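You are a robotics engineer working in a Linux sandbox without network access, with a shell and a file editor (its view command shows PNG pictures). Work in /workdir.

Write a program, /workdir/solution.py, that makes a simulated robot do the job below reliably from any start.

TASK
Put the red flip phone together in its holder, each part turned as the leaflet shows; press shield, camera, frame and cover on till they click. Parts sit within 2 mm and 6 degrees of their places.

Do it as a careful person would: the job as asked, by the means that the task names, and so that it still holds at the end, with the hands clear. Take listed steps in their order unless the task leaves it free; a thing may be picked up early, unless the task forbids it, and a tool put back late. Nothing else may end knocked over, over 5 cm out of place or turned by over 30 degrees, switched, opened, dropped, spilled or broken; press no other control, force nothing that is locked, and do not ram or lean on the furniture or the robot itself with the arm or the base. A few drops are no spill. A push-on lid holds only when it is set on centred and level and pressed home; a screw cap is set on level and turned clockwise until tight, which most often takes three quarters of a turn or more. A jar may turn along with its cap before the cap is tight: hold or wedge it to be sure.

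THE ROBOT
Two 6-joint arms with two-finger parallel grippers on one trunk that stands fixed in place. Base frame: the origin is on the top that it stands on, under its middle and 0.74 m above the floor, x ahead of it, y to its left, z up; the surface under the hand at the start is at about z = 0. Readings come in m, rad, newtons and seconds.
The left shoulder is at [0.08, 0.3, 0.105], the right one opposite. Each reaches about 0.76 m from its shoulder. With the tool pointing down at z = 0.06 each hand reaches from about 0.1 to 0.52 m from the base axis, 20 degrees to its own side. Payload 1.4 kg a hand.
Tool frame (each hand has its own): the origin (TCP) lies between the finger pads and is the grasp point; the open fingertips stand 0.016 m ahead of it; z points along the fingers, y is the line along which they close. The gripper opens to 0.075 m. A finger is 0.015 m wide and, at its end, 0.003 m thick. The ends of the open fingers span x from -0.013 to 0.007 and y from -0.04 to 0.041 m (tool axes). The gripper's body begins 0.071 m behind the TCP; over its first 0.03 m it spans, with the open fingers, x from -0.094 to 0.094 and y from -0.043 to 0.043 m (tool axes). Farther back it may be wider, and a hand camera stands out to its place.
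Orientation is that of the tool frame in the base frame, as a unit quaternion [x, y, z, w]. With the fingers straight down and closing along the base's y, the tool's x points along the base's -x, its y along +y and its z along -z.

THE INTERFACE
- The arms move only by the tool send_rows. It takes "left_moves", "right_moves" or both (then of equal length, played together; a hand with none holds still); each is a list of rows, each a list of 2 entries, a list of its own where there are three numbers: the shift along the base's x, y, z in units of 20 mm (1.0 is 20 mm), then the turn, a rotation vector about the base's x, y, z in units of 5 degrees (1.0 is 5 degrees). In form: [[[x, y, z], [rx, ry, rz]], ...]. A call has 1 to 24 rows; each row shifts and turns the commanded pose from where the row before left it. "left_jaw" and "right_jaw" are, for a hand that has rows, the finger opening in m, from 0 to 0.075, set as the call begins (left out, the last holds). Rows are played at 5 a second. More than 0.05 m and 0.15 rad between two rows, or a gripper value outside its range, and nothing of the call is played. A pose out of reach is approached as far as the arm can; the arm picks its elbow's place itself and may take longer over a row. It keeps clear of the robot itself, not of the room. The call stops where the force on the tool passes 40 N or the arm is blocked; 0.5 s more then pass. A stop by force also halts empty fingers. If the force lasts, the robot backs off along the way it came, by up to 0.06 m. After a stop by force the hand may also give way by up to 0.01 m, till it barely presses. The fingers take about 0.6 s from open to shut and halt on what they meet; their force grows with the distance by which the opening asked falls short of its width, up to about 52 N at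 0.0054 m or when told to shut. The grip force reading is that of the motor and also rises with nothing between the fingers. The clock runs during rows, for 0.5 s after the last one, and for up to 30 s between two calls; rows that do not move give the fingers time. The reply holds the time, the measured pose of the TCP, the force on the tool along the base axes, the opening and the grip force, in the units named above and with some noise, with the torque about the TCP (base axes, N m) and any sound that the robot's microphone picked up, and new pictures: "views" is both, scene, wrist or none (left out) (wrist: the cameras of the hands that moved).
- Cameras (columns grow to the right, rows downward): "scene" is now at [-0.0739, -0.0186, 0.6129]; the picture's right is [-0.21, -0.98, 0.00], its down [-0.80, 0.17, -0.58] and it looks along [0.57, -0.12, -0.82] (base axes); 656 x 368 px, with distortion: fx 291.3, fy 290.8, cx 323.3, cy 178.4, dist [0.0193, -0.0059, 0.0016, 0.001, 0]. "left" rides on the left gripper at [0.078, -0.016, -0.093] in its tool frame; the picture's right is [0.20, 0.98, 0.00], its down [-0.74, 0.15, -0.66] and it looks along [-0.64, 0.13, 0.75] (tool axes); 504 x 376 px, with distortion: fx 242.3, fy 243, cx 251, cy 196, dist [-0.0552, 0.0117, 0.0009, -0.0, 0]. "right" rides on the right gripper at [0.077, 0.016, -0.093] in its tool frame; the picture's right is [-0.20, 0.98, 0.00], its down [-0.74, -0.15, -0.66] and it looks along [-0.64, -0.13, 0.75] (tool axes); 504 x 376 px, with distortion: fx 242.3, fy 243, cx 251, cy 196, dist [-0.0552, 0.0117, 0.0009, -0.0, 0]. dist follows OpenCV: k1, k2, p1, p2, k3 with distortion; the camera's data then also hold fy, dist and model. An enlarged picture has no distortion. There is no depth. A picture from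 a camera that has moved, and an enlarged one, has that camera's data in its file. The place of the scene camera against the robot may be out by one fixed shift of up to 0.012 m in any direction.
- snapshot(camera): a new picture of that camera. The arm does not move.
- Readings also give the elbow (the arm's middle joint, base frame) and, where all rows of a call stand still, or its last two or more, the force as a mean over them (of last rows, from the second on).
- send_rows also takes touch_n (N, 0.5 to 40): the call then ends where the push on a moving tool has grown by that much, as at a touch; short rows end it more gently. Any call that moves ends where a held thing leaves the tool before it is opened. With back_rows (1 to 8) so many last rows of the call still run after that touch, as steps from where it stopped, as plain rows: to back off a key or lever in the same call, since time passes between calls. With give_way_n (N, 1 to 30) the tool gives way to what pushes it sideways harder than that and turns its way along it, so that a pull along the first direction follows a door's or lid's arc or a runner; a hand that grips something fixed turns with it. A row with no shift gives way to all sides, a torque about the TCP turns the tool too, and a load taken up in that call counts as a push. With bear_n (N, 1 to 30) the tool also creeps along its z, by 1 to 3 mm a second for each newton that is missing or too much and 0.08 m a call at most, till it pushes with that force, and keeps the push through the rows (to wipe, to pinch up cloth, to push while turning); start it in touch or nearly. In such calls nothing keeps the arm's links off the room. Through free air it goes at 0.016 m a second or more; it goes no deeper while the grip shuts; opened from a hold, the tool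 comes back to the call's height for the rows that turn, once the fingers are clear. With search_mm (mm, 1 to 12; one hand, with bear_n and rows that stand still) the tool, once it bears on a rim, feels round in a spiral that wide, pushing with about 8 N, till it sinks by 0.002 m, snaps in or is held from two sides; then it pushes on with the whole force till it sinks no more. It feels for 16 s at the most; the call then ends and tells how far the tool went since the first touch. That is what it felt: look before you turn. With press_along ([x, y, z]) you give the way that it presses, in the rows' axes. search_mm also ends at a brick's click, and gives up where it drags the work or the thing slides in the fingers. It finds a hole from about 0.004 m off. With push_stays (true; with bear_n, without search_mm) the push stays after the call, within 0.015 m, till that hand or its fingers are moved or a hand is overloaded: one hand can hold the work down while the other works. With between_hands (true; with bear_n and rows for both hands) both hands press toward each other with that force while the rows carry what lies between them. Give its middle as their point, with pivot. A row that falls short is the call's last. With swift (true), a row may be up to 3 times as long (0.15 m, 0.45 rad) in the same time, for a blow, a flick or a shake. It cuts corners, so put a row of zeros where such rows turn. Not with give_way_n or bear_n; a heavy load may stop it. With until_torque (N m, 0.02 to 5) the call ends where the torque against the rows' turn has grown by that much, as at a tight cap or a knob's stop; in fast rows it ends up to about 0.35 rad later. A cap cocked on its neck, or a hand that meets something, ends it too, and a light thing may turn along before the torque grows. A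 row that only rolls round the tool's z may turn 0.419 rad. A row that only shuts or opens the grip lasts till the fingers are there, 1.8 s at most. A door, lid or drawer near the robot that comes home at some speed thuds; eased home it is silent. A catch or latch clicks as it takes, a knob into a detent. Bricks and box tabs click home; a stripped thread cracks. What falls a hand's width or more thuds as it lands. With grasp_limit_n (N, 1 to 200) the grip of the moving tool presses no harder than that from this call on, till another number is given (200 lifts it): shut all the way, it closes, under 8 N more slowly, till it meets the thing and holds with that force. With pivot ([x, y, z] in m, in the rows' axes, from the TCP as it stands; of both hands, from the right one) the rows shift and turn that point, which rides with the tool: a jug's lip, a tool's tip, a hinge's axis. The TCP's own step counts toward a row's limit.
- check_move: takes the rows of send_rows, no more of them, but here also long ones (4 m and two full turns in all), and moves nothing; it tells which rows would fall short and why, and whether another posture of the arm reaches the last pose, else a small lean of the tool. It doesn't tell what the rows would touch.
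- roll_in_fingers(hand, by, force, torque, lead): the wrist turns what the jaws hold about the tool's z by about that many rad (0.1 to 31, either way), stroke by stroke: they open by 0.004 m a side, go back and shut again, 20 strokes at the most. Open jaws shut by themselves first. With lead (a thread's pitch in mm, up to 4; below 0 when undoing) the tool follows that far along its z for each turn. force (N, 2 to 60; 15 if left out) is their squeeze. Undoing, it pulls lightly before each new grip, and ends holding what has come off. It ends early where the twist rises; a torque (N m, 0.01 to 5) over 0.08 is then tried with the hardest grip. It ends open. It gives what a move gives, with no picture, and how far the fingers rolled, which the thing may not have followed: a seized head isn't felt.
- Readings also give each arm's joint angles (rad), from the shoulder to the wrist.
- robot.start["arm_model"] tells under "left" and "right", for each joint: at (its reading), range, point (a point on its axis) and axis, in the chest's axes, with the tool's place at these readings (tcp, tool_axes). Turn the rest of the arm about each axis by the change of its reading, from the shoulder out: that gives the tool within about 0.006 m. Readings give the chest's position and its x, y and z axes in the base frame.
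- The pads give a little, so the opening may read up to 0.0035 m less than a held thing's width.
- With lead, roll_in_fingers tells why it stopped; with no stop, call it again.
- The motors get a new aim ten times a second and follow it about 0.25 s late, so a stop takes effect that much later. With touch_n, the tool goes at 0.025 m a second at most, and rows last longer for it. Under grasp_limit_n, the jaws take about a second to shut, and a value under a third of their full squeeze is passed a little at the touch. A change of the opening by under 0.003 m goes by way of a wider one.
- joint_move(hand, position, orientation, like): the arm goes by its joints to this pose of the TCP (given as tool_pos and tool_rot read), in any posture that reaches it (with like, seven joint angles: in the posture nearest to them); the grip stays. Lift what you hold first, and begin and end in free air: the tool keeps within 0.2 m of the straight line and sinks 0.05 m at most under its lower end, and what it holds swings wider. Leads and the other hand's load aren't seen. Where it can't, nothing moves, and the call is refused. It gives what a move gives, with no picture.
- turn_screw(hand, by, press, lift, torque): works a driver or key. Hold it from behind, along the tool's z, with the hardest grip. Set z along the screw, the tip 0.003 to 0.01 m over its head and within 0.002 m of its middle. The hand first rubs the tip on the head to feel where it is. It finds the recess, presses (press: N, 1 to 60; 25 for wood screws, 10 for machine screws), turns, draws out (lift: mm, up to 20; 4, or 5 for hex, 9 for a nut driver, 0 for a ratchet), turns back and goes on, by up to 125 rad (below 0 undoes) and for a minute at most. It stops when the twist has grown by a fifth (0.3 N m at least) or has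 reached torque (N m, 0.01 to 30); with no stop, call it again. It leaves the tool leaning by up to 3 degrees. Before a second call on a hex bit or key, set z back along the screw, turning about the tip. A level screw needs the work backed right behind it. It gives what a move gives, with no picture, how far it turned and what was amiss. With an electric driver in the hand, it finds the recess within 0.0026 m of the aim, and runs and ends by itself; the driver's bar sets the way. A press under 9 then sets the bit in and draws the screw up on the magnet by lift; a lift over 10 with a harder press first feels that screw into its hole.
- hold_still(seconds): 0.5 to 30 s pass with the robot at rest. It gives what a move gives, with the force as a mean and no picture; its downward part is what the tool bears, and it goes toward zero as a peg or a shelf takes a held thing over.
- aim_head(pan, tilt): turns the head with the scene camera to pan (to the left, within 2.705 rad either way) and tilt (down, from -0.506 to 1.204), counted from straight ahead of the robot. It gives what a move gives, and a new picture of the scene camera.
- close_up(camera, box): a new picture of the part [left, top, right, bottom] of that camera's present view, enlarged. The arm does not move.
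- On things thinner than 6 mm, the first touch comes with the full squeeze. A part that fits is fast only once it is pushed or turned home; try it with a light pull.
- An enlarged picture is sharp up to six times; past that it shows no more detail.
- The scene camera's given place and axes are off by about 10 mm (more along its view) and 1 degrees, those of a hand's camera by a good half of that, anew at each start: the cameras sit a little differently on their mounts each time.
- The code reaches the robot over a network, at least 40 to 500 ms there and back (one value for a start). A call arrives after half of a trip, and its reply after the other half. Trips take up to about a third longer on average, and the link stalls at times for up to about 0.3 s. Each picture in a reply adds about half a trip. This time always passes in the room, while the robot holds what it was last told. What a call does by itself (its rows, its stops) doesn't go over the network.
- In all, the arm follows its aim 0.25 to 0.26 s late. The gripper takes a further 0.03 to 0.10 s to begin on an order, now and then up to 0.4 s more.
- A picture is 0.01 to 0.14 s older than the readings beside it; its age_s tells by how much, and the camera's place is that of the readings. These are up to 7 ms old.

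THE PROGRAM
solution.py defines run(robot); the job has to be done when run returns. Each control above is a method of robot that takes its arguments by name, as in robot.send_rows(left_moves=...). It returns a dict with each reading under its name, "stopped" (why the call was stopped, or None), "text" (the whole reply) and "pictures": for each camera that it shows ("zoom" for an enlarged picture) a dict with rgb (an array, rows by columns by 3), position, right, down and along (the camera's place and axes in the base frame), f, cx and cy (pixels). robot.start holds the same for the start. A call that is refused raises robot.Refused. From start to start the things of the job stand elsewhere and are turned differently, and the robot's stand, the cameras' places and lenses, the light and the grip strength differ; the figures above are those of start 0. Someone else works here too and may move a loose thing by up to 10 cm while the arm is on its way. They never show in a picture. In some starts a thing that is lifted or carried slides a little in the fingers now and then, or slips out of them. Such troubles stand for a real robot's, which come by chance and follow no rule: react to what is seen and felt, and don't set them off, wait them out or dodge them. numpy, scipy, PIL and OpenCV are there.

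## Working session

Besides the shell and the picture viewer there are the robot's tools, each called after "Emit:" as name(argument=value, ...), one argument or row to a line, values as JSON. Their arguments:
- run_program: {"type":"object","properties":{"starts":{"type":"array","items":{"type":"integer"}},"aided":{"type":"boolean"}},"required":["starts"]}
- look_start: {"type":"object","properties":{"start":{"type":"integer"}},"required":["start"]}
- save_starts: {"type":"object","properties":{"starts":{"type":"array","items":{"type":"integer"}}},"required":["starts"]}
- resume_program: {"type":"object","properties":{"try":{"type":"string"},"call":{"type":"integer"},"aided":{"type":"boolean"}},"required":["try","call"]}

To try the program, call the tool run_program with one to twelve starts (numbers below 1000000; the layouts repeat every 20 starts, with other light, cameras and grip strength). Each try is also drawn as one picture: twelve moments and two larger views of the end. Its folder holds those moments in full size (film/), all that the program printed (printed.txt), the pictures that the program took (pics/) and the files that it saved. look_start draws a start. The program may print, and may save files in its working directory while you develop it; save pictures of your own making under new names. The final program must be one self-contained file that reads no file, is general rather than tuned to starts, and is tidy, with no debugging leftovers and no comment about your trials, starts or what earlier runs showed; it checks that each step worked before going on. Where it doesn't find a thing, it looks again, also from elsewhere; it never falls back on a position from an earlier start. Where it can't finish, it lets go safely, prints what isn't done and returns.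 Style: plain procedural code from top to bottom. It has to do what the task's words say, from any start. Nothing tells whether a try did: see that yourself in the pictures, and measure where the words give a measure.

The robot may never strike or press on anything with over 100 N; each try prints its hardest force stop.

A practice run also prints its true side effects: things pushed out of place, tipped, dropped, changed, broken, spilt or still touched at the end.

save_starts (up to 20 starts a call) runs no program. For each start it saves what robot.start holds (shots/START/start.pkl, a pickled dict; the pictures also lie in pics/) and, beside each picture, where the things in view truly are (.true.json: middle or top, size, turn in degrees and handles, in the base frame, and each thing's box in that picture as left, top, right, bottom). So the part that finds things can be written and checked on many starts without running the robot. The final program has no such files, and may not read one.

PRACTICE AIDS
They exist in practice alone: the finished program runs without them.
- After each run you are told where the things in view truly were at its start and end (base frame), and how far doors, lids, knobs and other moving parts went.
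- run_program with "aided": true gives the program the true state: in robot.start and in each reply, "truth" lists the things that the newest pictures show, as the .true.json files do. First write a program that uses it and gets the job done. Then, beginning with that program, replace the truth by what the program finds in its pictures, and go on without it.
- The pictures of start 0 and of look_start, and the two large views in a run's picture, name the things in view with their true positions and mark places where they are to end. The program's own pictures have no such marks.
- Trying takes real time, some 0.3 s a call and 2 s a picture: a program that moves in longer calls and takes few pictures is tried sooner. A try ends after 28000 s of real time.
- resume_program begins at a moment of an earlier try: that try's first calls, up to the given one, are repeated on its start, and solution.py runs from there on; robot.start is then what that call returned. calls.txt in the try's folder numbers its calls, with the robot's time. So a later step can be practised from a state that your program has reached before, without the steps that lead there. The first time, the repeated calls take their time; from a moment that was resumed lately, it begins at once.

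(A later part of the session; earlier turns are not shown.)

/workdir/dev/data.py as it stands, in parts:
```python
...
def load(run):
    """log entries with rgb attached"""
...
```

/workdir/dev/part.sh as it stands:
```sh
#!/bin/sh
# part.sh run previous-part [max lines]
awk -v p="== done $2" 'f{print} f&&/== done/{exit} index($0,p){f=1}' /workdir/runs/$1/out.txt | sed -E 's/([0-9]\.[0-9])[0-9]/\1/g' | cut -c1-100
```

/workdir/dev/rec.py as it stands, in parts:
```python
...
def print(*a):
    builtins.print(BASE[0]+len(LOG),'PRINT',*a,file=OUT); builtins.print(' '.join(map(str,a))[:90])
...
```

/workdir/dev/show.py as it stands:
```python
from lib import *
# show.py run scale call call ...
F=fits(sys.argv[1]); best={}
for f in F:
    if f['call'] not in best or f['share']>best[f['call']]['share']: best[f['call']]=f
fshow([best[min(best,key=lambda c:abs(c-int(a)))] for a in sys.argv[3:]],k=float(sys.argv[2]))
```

Emit:
run_program(
  starts=[100,101,102,105,106,107,108,109,114,118,123,115],
)

```text
start 100: the program ran to its end; ended at 882 s after 593 calls; force stops 0; side effects: none; picture: runs/042_start100/film.png
truly, at the start (base frame, m): flip phone housing middle [0.221, 0.077, 0.007], turned 175.0 degrees; key mat middle [0.397, 0.161, 0.015], turned -99.0 degrees; circuit board middle [0.41, 0.24, 0.015], turned -99.0 degrees; sim card middle [0.376, -0.192, 0.013], turned -89.0 degrees; ringer middle [0.377, -0.242, 0.015], turned -89.0 degrees; flat battery middle [0.378, -0.301, 0.016], turned -89.0 degrees; shield can middle [0.374, -0.099, 0.014], turned -89.0 degrees; camera module middle [0.375, -0.147, 0.016], turned -89.0 degrees; middle frame middle [0.123, -0.116, 0.005], turned 134.0 degrees; battery cover middle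 [0.423, 0.323, 0.015], turned -99.0 degrees; wide parts rest middle [0.41, 0.24, 0.007], turned -99.0 degrees; narrow parts rest middle [0.376, -0.203, 0.007], turned -89.0 degrees; case hood middle [0.41, 0.565, 0.04], turned -90.0 degrees; leaflet middle [0.621, 0.039, 0.133], turned -89.0 degrees; board rest middle [0.46, 0.675, 0.007], turned -90.0 degrees; contact plate middle [0.35, 0.685, 0.007], turned -90.0 degrees
truly, at the end (base frame, m): flip phone housing middle [0.373, 0.03, 0.017], turned -90.0 degrees; key mat middle [0.357, 0.03, 0.02], turned -90.0 degrees; circuit board middle [0.37, 0.03, 0.024], turned -90.0 degrees; camera module middle [0.41, 0.017, 0.026], turned -92.0 degrees; middle frame middle [0.37, 0.03, 0.026], turned -90.0 degrees; battery cover middle [0.37, 0.03, 0.03], turned -90.0 degrees; wide parts rest middle [0.41, 0.24, 0.007], turned -99.0 degrees; narrow parts rest middle [0.376, -0.203, 0.007], turned -89.0 degrees; case hood middle [0.41, 0.565, 0.04], turned -90.0 degrees; usb board middle [0.46, 0.675, 0.02], turned -90.0 degrees; board rest middle [0.46, 0.675, 0.007], turned -90.0 degrees
battery: the battery is not in the hand as it was
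battery: stopped in row 2 (right hand): the held thing left the tool; the commanded pose i
The phone is put together.

start 101: the program ran to its end; ended at 879 s after 619 calls; force stops 0; side effects: none; picture: runs/042_start101/film.png
truly, at the start (base frame, m): flip phone housing middle [0.225, 0.014, 0.007], turned 30.0 degrees; key mat middle [0.322, 0.178, 0.015], turned -63.0 degrees; circuit board middle [0.285, 0.25, 0.015], turned -63.0 degrees; sim card middle [0.405, -0.15, 0.013], turned -101.0 degrees; ringer middle [0.395, -0.199, 0.015], turned -101.0 degrees; flat battery middle [0.385, -0.257, 0.016], turned -101.0 degrees; shield can middle [0.422, -0.059, 0.014], turned -101.0 degrees; camera module middle [0.413, -0.106, 0.016], turned -101.0 degrees; middle frame middle [0.175, -0.183, 0.005], turned 122.0 degrees; battery cover middle [0.246, 0.324, 0.015], turned -63.0 degrees; wide parts rest middle [0.285, 0.25, 0.007], turned -63.0 degrees; narrow parts rest middle [0.403, -0.161, 0.007], turned -101.0 degrees; case hood middle [0.41, 0.565, 0.04], turned -90.0 degrees; leaflet middle [0.616, -0.029, 0.133], turned -92.0 degrees; contact plate middle [0.35, 0.685, 0.007], turned -90.0 degrees
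truly, at the end (base frame, m): flip phone housing middle [0.373, 0.03, 0.017], turned -90.0 degrees; key mat middle [0.356, 0.03, 0.02], turned -90.0 degrees; circuit board middle [0.37, 0.03, 0.024], turned -90.0 degrees; camera module middle [0.41, 0.017, 0.026], turned -92.0 degrees; middle frame middle [0.37, 0.03, 0.026], turned -90.0 degrees; battery cover middle [0.37, 0.03, 0.03], turned -90.0 degrees; wide parts rest middle [0.285, 0.25, 0.007], turned -63.0 degrees; case hood middle [0.41, 0.565, 0.04], turned -90.0 degrees; narrow parts rest middle [0.403, -0.161, 0.007], turned -101.0 degrees; usb board middle [0.46, 0.675, 0.02], turned -90.0 degrees; board rest middle [0.46, 0.675, 0.007], turned -90.0 degrees
cover: the cover is not in the hand as it was
cover: stopped in row 1 (left hand): the held thing left the tool; the commanded pose is n
The phone is put together.

start 102: the program ran to its end; ended at 795 s after 544 calls; force stops 0; side effects: none; picture: runs/042_start102/film.png
truly, at the start (base frame, m): flip phone housing middle [0.188, -0.167, 0.007], turned 79.0 degrees; key mat middle [0.232, 0.091, 0.015], turned -118.0 degrees; circuit board middle [0.27, 0.161, 0.015], turned -118.0 degrees; sim card middle [0.365, -0.264, 0.013], turned -90.0 degrees; ringer middle [0.365, -0.314, 0.015], turned -90.0 degrees; flat battery middle [0.365, -0.373, 0.016], turned -90.0 degrees; shield can middle [0.365, -0.171, 0.014], turned -90.0 degrees; camera module middle [0.365, -0.219, 0.016], turned -90.0 degrees; battery cover middle [0.309, 0.235, 0.015], turned -118.0 degrees; narrow parts rest middle [0.365, -0.275, 0.007], turned -90.0 degrees; case hood middle [0.31, 0.465, 0.04], turned -90.0 degrees; wide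 parts rest middle [0.27, 0.161, 0.007], turned -118.0 degrees; usb board middle [0.36, 0.575, 0.02], turned -90.0 degrees; board rest middle [0.36, 0.575, 0.007], turned -90.0 degrees; leaflet middle [0.518, -0.004, 0.133], turned -88.0 degrees; leaflet middle [0.529, 0.71, 0.133], turned -90.0 degrees
truly, at the end (base frame, m): flip phone housing middle [0.273, -0.071, 0.017], turned -90.0 degrees; camera module middle [0.31, -0.083, 0.026], turned -91.0 degrees; middle frame middle [0.27, -0.07, 0.026], turned -91.0 degrees; battery cover middle [0.27, -0.07, 0.03], turned -91.0 degrees; case hood middle [0.31, 0.465, 0.04], turned -90.0 degrees; narrow parts rest middle [0.365, -0.275, 0.007], turned -90.0 degrees; wide parts rest middle [0.27, 0.161, 0.007], turned -118.0 degrees; usb board middle [0.36, 0.575, 0.02], turned -90.0 degrees; board rest middle [0.36, 0.575, 0.007], turned -90.0 degrees; leaflet middle [0.518, -0.004, 0.133], turned -88.0 degrees; leaflet middle [0.529, 0.71, 0.133], turned -90.0 degrees
The phone is put together.

start 105: the program ran to its end; ended at 961 s after 618 calls; force stops 0; side effects: none; picture: runs/042_start105/film.png
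truly, at the start (base frame, m): flip phone housing middle [0.201, 0.073, 0.007], turned -92.0 degrees; key mat middle [0.359, 0.13, 0.015], turned -94.0 degrees; circuit board middle [0.364, 0.21, 0.015], turned -94.0 degrees; sim card middle [0.402, -0.22, 0.013], turned -89.0 degrees; ringer middle [0.402, -0.27, 0.015], turned -89.0 degrees; flat battery middle [0.403, -0.329, 0.016], turned -89.0 degrees; shield can middle [0.401, -0.127, 0.014], turned -89.0 degrees; camera module middle [0.401, -0.175, 0.016], turned -89.0 degrees; middle frame middle [0.273, -0.26, 0.005], turned 89.0 degrees; battery cover middle [0.37, 0.294, 0.015], turned -94.0 degrees; narrow parts rest middle [0.402, -0.231, 0.007], turned -89.0 degrees; wide parts rest middle [0.364, 0.21, 0.007], turned -94.0 degrees; case hood middle [0.36, 0.515, 0.04], turned -90.0 degrees; leaflet middle [0.568, 0.001, 0.133], turned -89.0 degrees; usb board middle [0.41, 0.625, 0.02], turned -90.0 degrees; board rest middle [0.41, 0.625, 0.007], turned -90.0 degrees
truly, at the end (base frame, m): flip phone housing middle [0.323, -0.02, 0.017], turned -90.0 degrees; key mat middle [0.306, -0.021, 0.02], turned -90.0 degrees; circuit board middle [0.32, -0.021, 0.024], turned -90.0 degrees; camera module middle [0.36, -0.034, 0.026], turned -91.0 degrees; middle frame middle [0.32, -0.02, 0.026], turned -91.0 degrees; battery cover middle [0.32, -0.02, 0.03], turned -91.0 degrees; case hood middle [0.36, 0.515, 0.04], turned -90.0 degrees; wide parts rest middle [0.364, 0.21, 0.007], turned -94.0 degrees; narrow parts rest middle [0.402, -0.231, 0.007], turned -89.0 degrees; contact plate middle [0.3, 0.635, 0.007], turned -90.0 degrees; usb board middle [0.41, 0.625, 0.02], turned -90.0 degrees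; board rest middle [0.41, 0.625, 0.007], turned -90.0 degrees
frame: the frame is no longer where it was
The phone is put together.

start 106: the program ran to its end; ended at 983 s after 660 calls; force stops 0; side effects: none; picture: runs/042_start106/film.png
truly, at the start (base frame, m): flip phone housing middle [0.146, 0.069, 0.007], turned 121.0 degrees; key mat middle [0.349, 0.199, 0.015], turned -82.0 degrees; circuit board middle [0.338, 0.278, 0.015], turned -82.0 degrees; sim card middle [0.383, -0.115, 0.013], turned -85.0 degrees; ringer middle [0.388, -0.164, 0.015], turned -85.0 degrees; flat battery middle [0.393, -0.223, 0.016], turned -85.0 degrees; shield can middle [0.374, -0.022, 0.014], turned -85.0 degrees; middle frame middle [0.276, -0.074, 0.005], turned 176.0 degrees; battery cover middle [0.326, 0.361, 0.015], turned -82.0 degrees; wide parts rest middle [0.338, 0.278, 0.007], turned -82.0 degrees; narrow parts rest middle [0.384, -0.125, 0.007], turned -85.0 degrees; leaflet middle [0.569, 0.059, 0.133], turned -92.0 degrees; case hood middle [0.36, 0.615, 0.04], turned -90.0 degrees; usb board middle [0.41, 0.725, 0.02], turned -90.0 degrees; board rest middle [0.41, 0.725, 0.007], turned -90.0 degrees
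truly, at the end (base frame, m): flip phone housing middle [0.323, 0.079, 0.017], turned -90.0 degrees; key mat middle [0.307, 0.079, 0.02], turned -90.0 degrees; circuit board middle [0.32, 0.079, 0.024], turned -90.0 degrees; camera module middle [0.36, 0.066, 0.026], turned -91.0 degrees; middle frame middle [0.321, 0.08, 0.026], turned -90.0 degrees; battery cover middle [0.321, 0.08, 0.03], turned -90.0 degrees; wide parts rest middle [0.338, 0.278, 0.007], turned -82.0 degrees; narrow parts rest middle [0.384, -0.126, 0.007], turned -85.0 degrees; case hood middle [0.36, 0.615, 0.04], turned -90.0 degrees; leaflet middle [0.569, 0.059, 0.133], turned -92.0 degrees
The phone is put together.

start 107: the program ran to its end; ended at 521 s after 347 calls; force stops 0; side effects: none; picture: runs/042_start107/film.png
truly, at the start (base frame, m): flip phone housing middle [0.229, 0.044, 0.007], turned 37.0 degrees; key mat middle [0.314, 0.19, 0.015], turned -87.0 degrees; circuit board middle [0.31, 0.27, 0.015], turned -87.0 degrees; sim card middle [0.447, -0.221, 0.013], turned -98.0 degrees; ringer middle [0.44, -0.27, 0.015], turned -98.0 degrees; flat battery middle [0.432, -0.329, 0.016], turned -98.0 degrees; shield can middle [0.46, -0.129, 0.014], turned -98.0 degrees; camera module middle [0.453, -0.176, 0.016], turned -98.0 degrees; middle frame middle [0.307, -0.21, 0.005], turned -107.0 degrees; battery cover middle [0.305, 0.354, 0.015], turned -87.0 degrees; narrow parts rest middle [0.446, -0.232, 0.007], turned -98.0 degrees; wide parts rest middle [0.31, 0.27, 0.007], turned -87.0 degrees; case hood middle [0.41, 0.565, 0.04], turned -90.0 degrees; leaflet middle [0.626, 0.081, 0.133], turned -91.0 degrees; contact plate middle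 [0.35, 0.685, 0.007], turned -90.0 degrees
truly, at the end (base frame, m): flip phone housing middle [0.373, 0.029, 0.017], turned -90.0 degrees; key mat middle [0.357, 0.029, 0.02], turned -90.0 degrees; circuit board middle [0.376, 0.085, 0.009], turned -89.0 degrees; sim card middle [0.447, -0.221, 0.013], turned -98.0 degrees; ringer middle [0.44, -0.27, 0.015], turned -98.0 degrees; flat battery middle [0.432, -0.329, 0.016], turned -98.0 degrees; shield can middle [0.46, -0.129, 0.014], turned -98.0 degrees; camera module middle [0.453, -0.176, 0.016], turned -98.0 degrees; middle frame middle [0.307, -0.21, 0.005], turned -107.0 degrees; battery cover middle [0.305, 0.354, 0.015], turned -87.0 degrees; wide parts rest middle [0.31, 0.27, 0.007], turned -87.0 degrees; narrow parts rest middle [0.446, -0.232, 0.007], turned -98.0 degrees; case hood middle [0.41, 0.565, 0.04], turned -90.0 degrees; usb board middle [0.46, 0.675, 0.02], turned -90.0 degrees; board rest middle [0.46, 0.675, 0.007], turned -90.0 degrees; leaflet middle [0.626, 0.081, 0.133], turned -91.0 degrees
board: stopped in row 15 (left hand): the held thing left the tool; the commanded pose is 
board: the fingers have not shut on the board
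board: the fingers have not shut on the board
board: the fingers have not shut on the board
board: the fingers do not get round the board
board: the fingers have not shut on the board
board: the fingers have not shut on the board
board: the fingers have not shut on the board
board: the fingers do not get round the board
board: the fingers do not get round the board
board: the fingers do not get round the board
board: the fingers do not get round the board
board: the fingers do not get round the board
the board could not be fitted
Not fitted: board, shield, camera, sim, frame, ringer, battery, cover

start 108: the program ran to its end; ended at 1168 s after 708 calls; force stops 0; side effects: none; picture: runs/042_start108/film.png
truly, at the start (base frame, m): flip phone housing middle [0.224, -0.007, 0.007], turned -28.0 degrees; key mat middle [0.226, 0.202, 0.015], turned -123.0 degrees; circuit board middle [0.269, 0.269, 0.015], turned -123.0 degrees; sim card middle [0.409, -0.127, 0.013], turned -110.0 degrees; ringer middle [0.392, -0.173, 0.015], turned -110.0 degrees; flat battery middle [0.372, -0.229, 0.016], turned -110.0 degrees; shield can middle [0.441, -0.039, 0.014], turned -110.0 degrees; camera module middle [0.424, -0.084, 0.016], turned -110.0 degrees; middle frame middle [0.258, -0.23, 0.005], turned 63.0 degrees; battery cover middle [0.315, 0.34, 0.015], turned -123.0 degrees; wide parts rest middle [0.269, 0.269, 0.007], turned -123.0 degrees; narrow parts rest middle [0.405, -0.137, 0.007], turned -110.0 degrees; leaflet middle [0.615, 0.11, 0.133], turned -89.0 degrees; case hood middle [0.41, 0.615, 0.04], turned -90.0 degrees
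truly, at the end (base frame, m): flip phone housing middle [0.373, 0.079, 0.017], turned -90.0 degrees; camera module middle [0.41, 0.066, 0.026], turned -91.0 degrees; middle frame middle [0.37, 0.08, 0.026], turned -90.0 degrees; battery cover middle [0.37, 0.08, 0.03], turned -90.0 degrees; wide parts rest middle [0.269, 0.269, 0.007], turned -123.0 degrees; narrow parts rest middle [0.405, -0.137, 0.007], turned -110.0 degrees; case hood middle [0.41, 0.615, 0.04], turned -90.0 degrees; leaflet middle [0.615, 0.11, 0.133], turned -89.0 degrees; usb board middle [0.46, 0.725, 0.02], turned -90.0 degrees; board rest middle [0.46, 0.725, 0.007], turned -90.0 degrees
board: stopped in row 20 (left hand): the held thing left the tool; the commanded pose is 
The phone is put together.

start 109: the program ran to its end; ended at 936 s after 558 calls; force stops 0; side effects: none; picture: runs/042_start109/film.png
truly, at the start (base frame, m): flip phone housing middle [0.228, -0.077, 0.007], turned -72.0 degrees; key mat middle [0.368, 0.145, 0.015], turned -64.0 degrees; circuit board middle [0.332, 0.217, 0.015], turned -64.0 degrees; sim card middle [0.434, -0.24, 0.013], turned -100.0 degrees; ringer middle [0.425, -0.289, 0.015], turned -100.0 degrees; flat battery middle [0.414, -0.347, 0.016], turned -100.0 degrees; shield can middle [0.451, -0.148, 0.014], turned -100.0 degrees; camera module middle [0.442, -0.195, 0.016], turned -100.0 degrees; middle frame middle [0.249, -0.214, 0.005], turned -104.0 degrees; battery cover middle [0.295, 0.292, 0.015], turned -64.0 degrees; narrow parts rest middle [0.432, -0.25, 0.007], turned -100.0 degrees; wide parts rest middle [0.332, 0.217, 0.007], turned -64.0 degrees; case hood middle [0.41, 0.515, 0.04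], turned -90.0 degrees; leaflet middle [0.617, -0.047, 0.133], turned -90.0 degrees; contact plate middle [0.35, 0.635, 0.007], turned -90.0 degrees
truly, at the end (base frame, m): flip phone housing middle [0.373, -0.021, 0.017], turned -90.0 degrees; key mat middle [0.356, -0.02, 0.02], turned -90.0 degrees; circuit board middle [0.37, -0.021, 0.024], turned -90.0 degrees; camera module middle [0.41, -0.034, 0.026], turned -90.0 degrees; middle frame middle [0.371, -0.02, 0.026], turned -90.0 degrees; battery cover middle [0.371, -0.02, 0.03], turned -90.0 degrees; wide parts rest middle [0.332, 0.216, 0.007], turned -64.0 degrees; case hood middle [0.41, 0.515, 0.04], turned -90.0 degrees; narrow parts rest middle [0.432, -0.25, 0.007], turned -100.0 degrees; contact plate middle [0.35, 0.635, 0.007], turned -90.0 degrees; usb board middle [0.46, 0.625, 0.02], turned -90.0 degrees; board rest middle [0.46, 0.625, 0.007], turned -90.0 degrees
cover: stopped in row 12 (left hand): the held thing left the tool; the commanded pose is 
The phone is put together.

start 114: the program ran to its end; ended at 1145 s after 688 calls; force stops 0; side effects: none; picture: runs/042_start114/film.png
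truly, at the start (base frame, m): flip phone housing middle [0.285, -0.026, 0.007], turned 179.0 degrees; key mat middle [0.382, 0.223, 0.015], turned -54.0 degrees; circuit board middle [0.334, 0.288, 0.015], turned -54.0 degrees; sim card middle [0.439, -0.135, 0.013], turned -83.0 degrees; ringer middle [0.445, -0.184, 0.015], turned -83.0 degrees; flat battery middle [0.453, -0.243, 0.016], turned -83.0 degrees; shield can middle [0.427, -0.042, 0.014], turned -83.0 degrees; camera module middle [0.433, -0.09, 0.016], turned -83.0 degrees; middle frame middle [0.276, -0.203, 0.005], turned 103.0 degrees; battery cover middle [0.285, 0.355, 0.015], turned -54.0 degrees; wide parts rest middle [0.334, 0.288, 0.007], turned -54.0 degrees; narrow parts rest middle [0.44, -0.146, 0.007], turned -83.0 degrees; leaflet middle [0.614, 0.068, 0.133], turned -88.0 degrees; case hood middle [0.41, 0.615, 0.04], turned -90.0 degrees; usb board middle [0.46, 0.725, 0.02], turned -90.0 degrees; board rest middle [0.46, 0.725, 0.007], turned -90.0 degrees
truly, at the end (base frame, m): flip phone housing middle [0.373, 0.079, 0.017], turned -90.0 degrees; key mat middle [0.356, 0.079, 0.02], turned -90.0 degrees; circuit board middle [0.37, 0.079, 0.024], turned -90.0 degrees; camera module middle [0.41, 0.066, 0.026], turned -91.0 degrees; middle frame middle [0.37, 0.08, 0.026], turned -90.0 degrees; battery cover middle [0.37, 0.08, 0.03], turned -90.0 degrees; wide parts rest middle [0.334, 0.288, 0.007], turned -54.0 degrees; narrow parts rest middle [0.44, -0.146, 0.007], turned -83.0 degrees; case hood middle [0.41, 0.615, 0.04], turned -90.0 degrees; usb board middle [0.46, 0.725, 0.02], turned -90.0 degrees; leaflet middle [0.614, 0.068, 0.133], turned -88.0 degrees
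The phone is put together.

start 118: the program ran to its end; ended at 1047 s after 642 calls; force stops 0; side effects: none; picture: runs/042_start118/film.png
truly, at the start (base frame, m): flip phone housing middle [0.196, -0.033, 0.007], turned 33.0 degrees; key mat middle [0.344, 0.211, 0.015], turned -64.0 degrees; circuit board middle [0.309, 0.283, 0.015], turned -64.0 degrees; sim card middle [0.412, -0.096, 0.013], turned -87.0 degrees; ringer middle [0.415, -0.146, 0.015], turned -87.0 degrees; flat battery middle [0.418, -0.204, 0.016], turned -87.0 degrees; shield can middle [0.408, -0.003, 0.014], turned -87.0 degrees; middle frame middle [0.294, -0.236, 0.005], turned -21.0 degrees; battery cover middle [0.271, 0.358, 0.015], turned -64.0 degrees; wide parts rest middle [0.309, 0.283, 0.007], turned -64.0 degrees; narrow parts rest middle [0.413, -0.107, 0.007], turned -87.0 degrees; leaflet middle [0.569, 0.039, 0.133], turned -90.0 degrees; case hood middle [0.36, 0.615, 0.04], turned -90.0 degrees; usb board middle [0.41, 0.725, 0.02], turned -90.0 degrees; board rest middle [0.41, 0.725, 0.007], turned -90.0 degrees
truly, at the end (base frame, m): flip phone housing middle [0.323, 0.079, 0.017], turned -90.0 degrees; key mat middle [0.306, 0.08, 0.02], turned -89.0 degrees; circuit board middle [0.32, 0.079, 0.024], turned -90.0 degrees; camera module middle [0.36, 0.066, 0.026], turned -90.0 degrees; middle frame middle [0.321, 0.08, 0.026], turned -91.0 degrees; battery cover middle [0.321, 0.08, 0.03], turned -90.0 degrees; wide parts rest middle [0.309, 0.283, 0.007], turned -64.0 degrees; case hood middle [0.36, 0.615, 0.04], turned -90.0 degrees; narrow parts rest middle [0.413, -0.107, 0.007], turned -87.0 degrees; leaflet middle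 [0.569, 0.039, 0.133], turned -90.0 degrees
The phone is put together.

start 123: the program ran to its end; ended at 1631 s after 930 calls; force stops 0; side effects: none; picture: runs/042_start123/film.png
truly, at the start (base frame, m): flip phone housing middle [0.189, -0.069, 0.007], turned 79.0 degrees; key mat middle [0.383, 0.133, 0.015], turned -104.0 degrees; circuit board middle [0.402, 0.211, 0.015], turned -104.0 degrees; sim card middle [0.465, -0.214, 0.013], turned -90.0 degrees; ringer middle [0.465, -0.264, 0.015], turned -90.0 degrees; flat battery middle [0.465, -0.323, 0.016], turned -90.0 degrees; shield can middle [0.465, -0.121, 0.014], turned -90.0 degrees; camera module middle [0.465, -0.169, 0.016], turned -90.0 degrees; middle frame middle [0.335, -0.169, 0.005], turned -67.0 degrees; battery cover middle [0.422, 0.293, 0.015], turned -104.0 degrees; wide parts rest middle [0.402, 0.211, 0.007], turned -104.0 degrees; narrow parts rest middle [0.465, -0.225, 0.007], turned -90.0 degrees; case hood middle [0.41, 0.515, 0.04], turned -90.0 degrees; leaflet middle [0.624, -0.023, 0.133], turned -91.0 degrees; contact plate middle [0.35, 0.635, 0.007], turned -90.0 degrees
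truly, at the end (base frame, m): flip phone housing middle [0.373, -0.02, 0.017], turned -90.0 degrees; key mat middle [0.356, -0.02, 0.02], turned -90.0 degrees; circuit board middle [0.37, -0.02, 0.024], turned -90.0 degrees; sim card middle [0.505, -0.257, 0.009], turned -46.0 degrees; ringer middle [0.52, -0.316, 0.015], turned -88.0 degrees; flat battery middle [0.522, -0.375, 0.016], turned -88.0 degrees; shield can middle [0.392, -0.014, 0.024], turned -91.0 degrees; middle frame middle [0.335, -0.169, 0.005], turned -67.0 degrees; battery cover middle [0.422, 0.293, 0.015], turned -104.0 degrees; case hood middle [0.41, 0.515, 0.04], turned -90.0 degrees; wide parts rest middle [0.402, 0.211, 0.007], turned -104.0 degrees; narrow parts rest middle [0.519, -0.277, 0.007], turned -88.0 degrees; contact plate middle [0.35, 0.635, 0.007], turned -90.0 degrees; usb board middle [0.46, 0.625, 0.02], turned -90.0 degrees; board rest middle [0.46, 0.625, 0.007], turned -90.0 degrees
board: stopped in row 17 (left hand): the held thing left the tool; the commanded pose is 
sim: stopped in row 4 (right hand): the held thing left the tool; the commanded pose is no
sim: the fingers do not get round the sim
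sim: the fingers have not shut on the sim
sim: the fingers do not get round the sim
sim: the fingers do not get round the sim
sim: the fingers do not get round the sim
sim: the fingers do not get round the sim
sim: the fingers do not get round the sim
sim: the fingers do not get round the sim
sim: the fingers do not get round the sim
sim: the fingers do not get round the sim
sim: the fingers do not get round the sim
sim: the fingers do not get round the sim
the sim could not be fitted
Not fitted: sim, frame, ringer, battery, cover

start 115: the program ran to its end; ended at 1218 s after 837 calls; force stops 0; side effects: none; picture: runs/042_start115/film.png
truly, at the start (base frame, m): flip phone housing middle [0.297, -0.131, 0.007], turned 100.0 degrees; key mat middle [0.365, 0.23, 0.015], turned -101.0 degrees; circuit board middle [0.381, 0.309, 0.015], turned -101.0 degrees; sim card middle [0.466, -0.099, 0.013], turned -89.0 degrees; ringer middle [0.466, -0.149, 0.015], turned -89.0 degrees; flat battery middle [0.466, -0.208, 0.016], turned -89.0 degrees; shield can middle [0.465, -0.006, 0.014], turned -89.0 degrees; camera module middle [0.465, -0.054, 0.016], turned -89.0 degrees; middle frame middle [0.188, 0.012, 0.005], turned -60.0 degrees; battery cover middle [0.397, 0.391, 0.015], turned -101.0 degrees; wide parts rest middle [0.381, 0.309, 0.007], turned -101.0 degrees; narrow parts rest middle [0.466, -0.11, 0.007], turned -89.0 degrees; leaflet middle [0.616, 0.143, 0.133], turned -88.0 degrees; case hood middle [0.41, 0.615, 0.04], turned -90.0 degrees
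truly, at the end (base frame, m): flip phone housing middle [0.373, 0.08, 0.017], turned -90.0 degrees; key mat middle [0.356, 0.08, 0.02], turned -90.0 degrees; circuit board middle [0.37, 0.08, 0.024], turned -90.0 degrees; camera module middle [0.41, 0.067, 0.026], turned -91.0 degrees; middle frame middle [0.37, 0.08, 0.026], turned -90.0 degrees; battery cover middle [0.37, 0.08, 0.03], turned -90.0 degrees; wide parts rest middle [0.381, 0.309, 0.007], turned -101.0 degrees; case hood middle [0.41, 0.615, 0.04], turned -90.0 degrees; narrow parts rest middle [0.466, -0.11, 0.007], turned -89.0 degrees; leaflet middle [0.616, 0.143, 0.133], turned -88.0 degrees; usb board middle [0.46, 0.725, 0.02], turned -90.0 degrees; board rest middle [0.46, 0.725, 0.007], turned -90.0 degrees
sim: the fingers have not shut on the sim
ringer: the arm fell short
ringer: the arm fell short
The phone is put together.
```

```bash
cd /workdir/dev; sh part.sh 042_start107 key | grep -v "   !" | awk '/pick/{l=$0;next}{if(l)print l; l=""; print}' | cut -c1-78 | sed -n 4,50p
```

```text
148 shut 45.4 [-3.9 -0.1 -3.2 | -0.1 -4.0 -0.3] -0.8 Fz1 s0.8
150 raw 0.8 [-3.9 0.1 -3.9 | -0.7 -3.9 -0.0] 45.4
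151 PRINT board: stopped in row 15 (left hand): the held thing left the tool; 
155 alone 0.8 [378.6 89.8 6.5 | -13.7 0.5 0.4]
156 closer 0.8 [378.6 89.8 6.5 | -13.7 0.4 0.3]
156 grasp left 0.0 [-4.0 0.0 -3.2 | 0.0 -4.0 0.0]
163 pick -2.3 [-0.8 -0.5 -4.7 | -0.8 0.5 0.0] Fz7 s0.7
167 shut 45.6 [-4.0 -0.0 0.4 | 0.1 -4.2 0.1] -2.0 Fz7 s0.7
167 PRINT board: the fingers have not shut on the board
173 alone 0.8 [379.2 85.7 7.0 | -15.2 0.8 0.9]
174 closer 0.8 [379.2 85.6 7.1 | -15.3 0.6 0.9]
174 grasp left 0.0 [-4.0 0.0 -3.2 | 0.0 -4.0 0.0]
183 pick -3.0 [-0.6 -0.1 -4.7 | -0.0 0.2 0.2] Fz7 s0.6
186 shut 41.2 [-5.2 -2.3 -0.4 | -0.5 -4.0 0.4] -1.6 Fz3 s0.6
186 PRINT board: the fingers have not shut on the board
192 alone 0.9 [378.6 80.8 7.9 | -13.7 0.7 2.8]
193 closer 0.8 [378.4 80.8 8.1 | -13.7 0.5 2.7]
193 grasp left 0.0 [-4.0 0.0 -3.2 | 0.0 -4.0 0.0]
200 pick -3.7 [1.0 -1.0 -9.0 | -0.2 -0.0 -0.0] Fz11 s0.6
202 shut 46.5 [-42.7 -10.1 4.5 | -2.1 -3.8 0.3] 1.5 Fz6 s0.6
202 PRINT board: the fingers have not shut on the board
208 alone 0.9 [378.6 81.1 8.1 | -13.5 0.5 2.6]
209 closer 0.8 [378.8 80.9 8.2 | -13.6 0.4 2.6]
209 grasp left 0.0 [-4.0 0.0 -3.2 | 0.0 -4.0 0.0]
212 pick 6.8 [0.4 0.1 -0.9 | -1.0 1.0 -0.1] Fz8 s0.6
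212 PRINT board: the fingers do not get round the board
217 alone 0.9 [378.5 80.9 8.2 | -13.6 0.5 2.7]
218 closer 0.8 [378.9 80.7 8.1 | -13.5 0.3 2.7]
218 grasp left 0.0 [-4.0 0.0 -3.2 | 0.0 -4.0 0.0]
225 pick -3.7 [1.1 -2.3 -6.6 | -0.3 -0.3 -0.0] Fz11 s0.8
229 shut 42.3 [27.1 -4.7 1.7 | -1.6 -3.9 0.1] -0.1 Fz14 s0.8
229 PRINT board: the fingers have not shut on the board
238 result 0.3 [-1.4 -0.0 2.8 | 3.8 0.1 -0.0] 1.4
241 alone 0.8 [379.7 89.2 7.8 | -14.0 -0.0 0.9]
242 closer 0.8 [379.2 89.6 8.0 | -13.9 -0.0 0.9]
242 grasp left 0.0 [-4.0 0.0 -3.2 | 0.0 -4.0 0.0]
249 pick -2.3 [-1.3 -0.6 -5.2 | -0.2 0.3 0.1] Fz6 s0.6
253 shut 40.6 [-22.8 0.4 0.0 | 0.1 -3.9 0.0] -3.0 Fz7 s0.6
253 PRINT board: the fingers have not shut on the board
259 alone 0.9 [379.2 85.0 7.1 | -14.9 0.2 1.2]
260 closer 0.8 [379.2 85.0 7.0 | -14.8 0.0 1.2]
260 grasp left 0.0 [-4.0 0.0 -3.2 | 0.0 -4.0 0.0]
269 pick -3.0 [-1.0 -0.5 -4.5 | -0.2 0.2 0.0] Fz7 s0.6
273 shut 42.6 [-22.8 -0.3 -0.4 | -0.1 -3.9 0.0] -1.9 Fz11 s0.6
273 PRINT board: the fingers have not shut on the board
279 alone 0.9 [378.9 82.9 7.8 | -13.3 -0.1 3.2]
280 closer 0.8 [379.4 82.5 7.9 | -13.3 -0.3 3.2]
```

```bash
cd /workdir/dev && python3 show.py 042_start107 0.75 155 163 200 225; cp ../tmp/a.png ../tmp/b.png; sh part.sh 042_start123 camera | grep -v "   !" | awk '/pick/{l=$0;next}{if(l)print l; l=""; print}' | cut -c1-78 | sed -n 4,34p; python3 - <<'EOF'
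import pickle
L=pickle.load(open('/workdir/runs/042_start107/log.pkl','rb'))
for k in list(range(163,170))+[201,202,203]:
    l=L[k-1]
    if 'left_grip_width' in l: print(k,l['args'].get('left_jaw'),l['left_grip_width'],l['left_finger_force'],l['left_ft_force'],l['clock'])
EOF
```

```text
341 pick -2.1 [-0.8 -0.7 -0.0 | -0.2 0.0 -0.0] Fz2 s0.9
342 shut 14.3 [-2.6 0.0 -2.8 | 0.2 -4.0 -0.0] -0.8 Fz2 s0.9
344 raw 0.9 [-2.4 -0.6 -3.2 | -8.9 -3.8 1.1] 14.3
345 PRINT sim: stopped in row 4 (right hand): the held thing left the tool; th
349 alone 0.9 [456.9 -199.7 10.8 | -15.7 -13.0 42.8]
350 closer 1.0 [456.9 -199.8 11.1 | -36.6 -14.8 39.1]
350 grasp right 0.0 [-4.0 0.0 -3.0 | 0.0 -4.0 0.0]
359 pick 2.0 [1.5 -0.1 -3.6 | 0.9 -0.1 -0.1] Fz7 s0.8
360 bias 0.0 [-0.0 -0.0 0.0 | 0.0 0.0 0.0] Fz7 s0.8
388 pick -2.1 [0.6 -0.1 -6.9 | 0.2 0.2 -0.1] Fz7 s0.8
390 PRINT sim: the fingers do not get round the sim
395 alone 0.9 [460.3 -201.3 10.3 | -35.5 -13.9 39.1]
396 closer 0.9 [460.6 -201.0 9.8 | -35.7 -14.3 39.1]
396 grasp right 0.0 [-4.0 0.0 -3.0 | 0.0 -4.0 0.0]
403 pick 2.0 [-0.3 0.5 -2.5 | 0.6 0.1 0.1] Fz4 s0.8
406 bias 2.4 [-3.8 -0.0 2.6 | 0.0 0.0 0.0] Fz8 s0.8
426 pick -2.8 [1.1 -0.5 -3.3 | 0.1 -0.0 0.0] Fz8 s0.8
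430 shut 10.3 [-3.4 -1.9 -2.6 | -0.6 -4.1 0.4] -2.0 Fz3 s0.8
430 PRINT sim: the fingers have not shut on the sim
436 alone 0.9 [465.0 -205.8 11.8 | -37.2 -14.6 38.8]
437 closer 0.9 [464.5 -206.1 12.9 | -36.6 -13.4 39.3]
437 grasp right 0.0 [-4.0 0.0 -3.0 | 0.0 -4.0 0.0]
448 pick 2.0 [0.2 -0.9 -3.6 | 0.5 -0.0 -0.2] Fz10 s0.8
449 bias 0.0 [-0.0 -0.0 0.0 | 0.0 0.0 0.0] Fz10 s0.8
477 pick -3.5 [1.1 -1.1 -7.8 | -0.3 -0.3 0.0] Fz9 s0.8
479 PRINT sim: the fingers do not get round the sim
485 alone 0.9 [470.5 -211.8 10.4 | -36.9 -14.5 39.0]
486 closer 0.9 [471.0 -211.5 10.0 | -37.2 -15.1 39.1]
486 grasp right 0.0 [-4.0 0.0 -3.0 | 0.0 -4.0 0.0]
497 pick 2.0 [0.9 0.7 -2.3 | 0.5 -0.0 0.1] Fz9 s0.8
498 bias 0.0 [-0.0 -0.0 0.0 | 0.0 0.0 0.0] Fz9 s0.7
164 0.049 0.0487 0.2 [5.0, -0.8, 7.3] 242.9
165 None 0.0487 0.1 [-2.3, 3.7, 6.9] 244.0
166 None 0.0487 0.0 [1.1, 0.7, 9.5] 245.0
167 0.041 0.0456 0.1 [-0.9, 1.1, 6.6] 247.1
168 None 0.0454 1.7 [1.8, -1.1, 8.4] 248.6
169 0.052 0.0518 0.0 [3.9, -0.8, 4.0] 250.7
201 0.049 0.0487 0.1 [3.6, 1.4, 9.7] 300.5
202 0.041 0.0465 0.8 [-2.5, 0.2, 6.1] 302.6
203 None 0.0409 1.4 [3.7, -0.9, 10.2] 303.6
```

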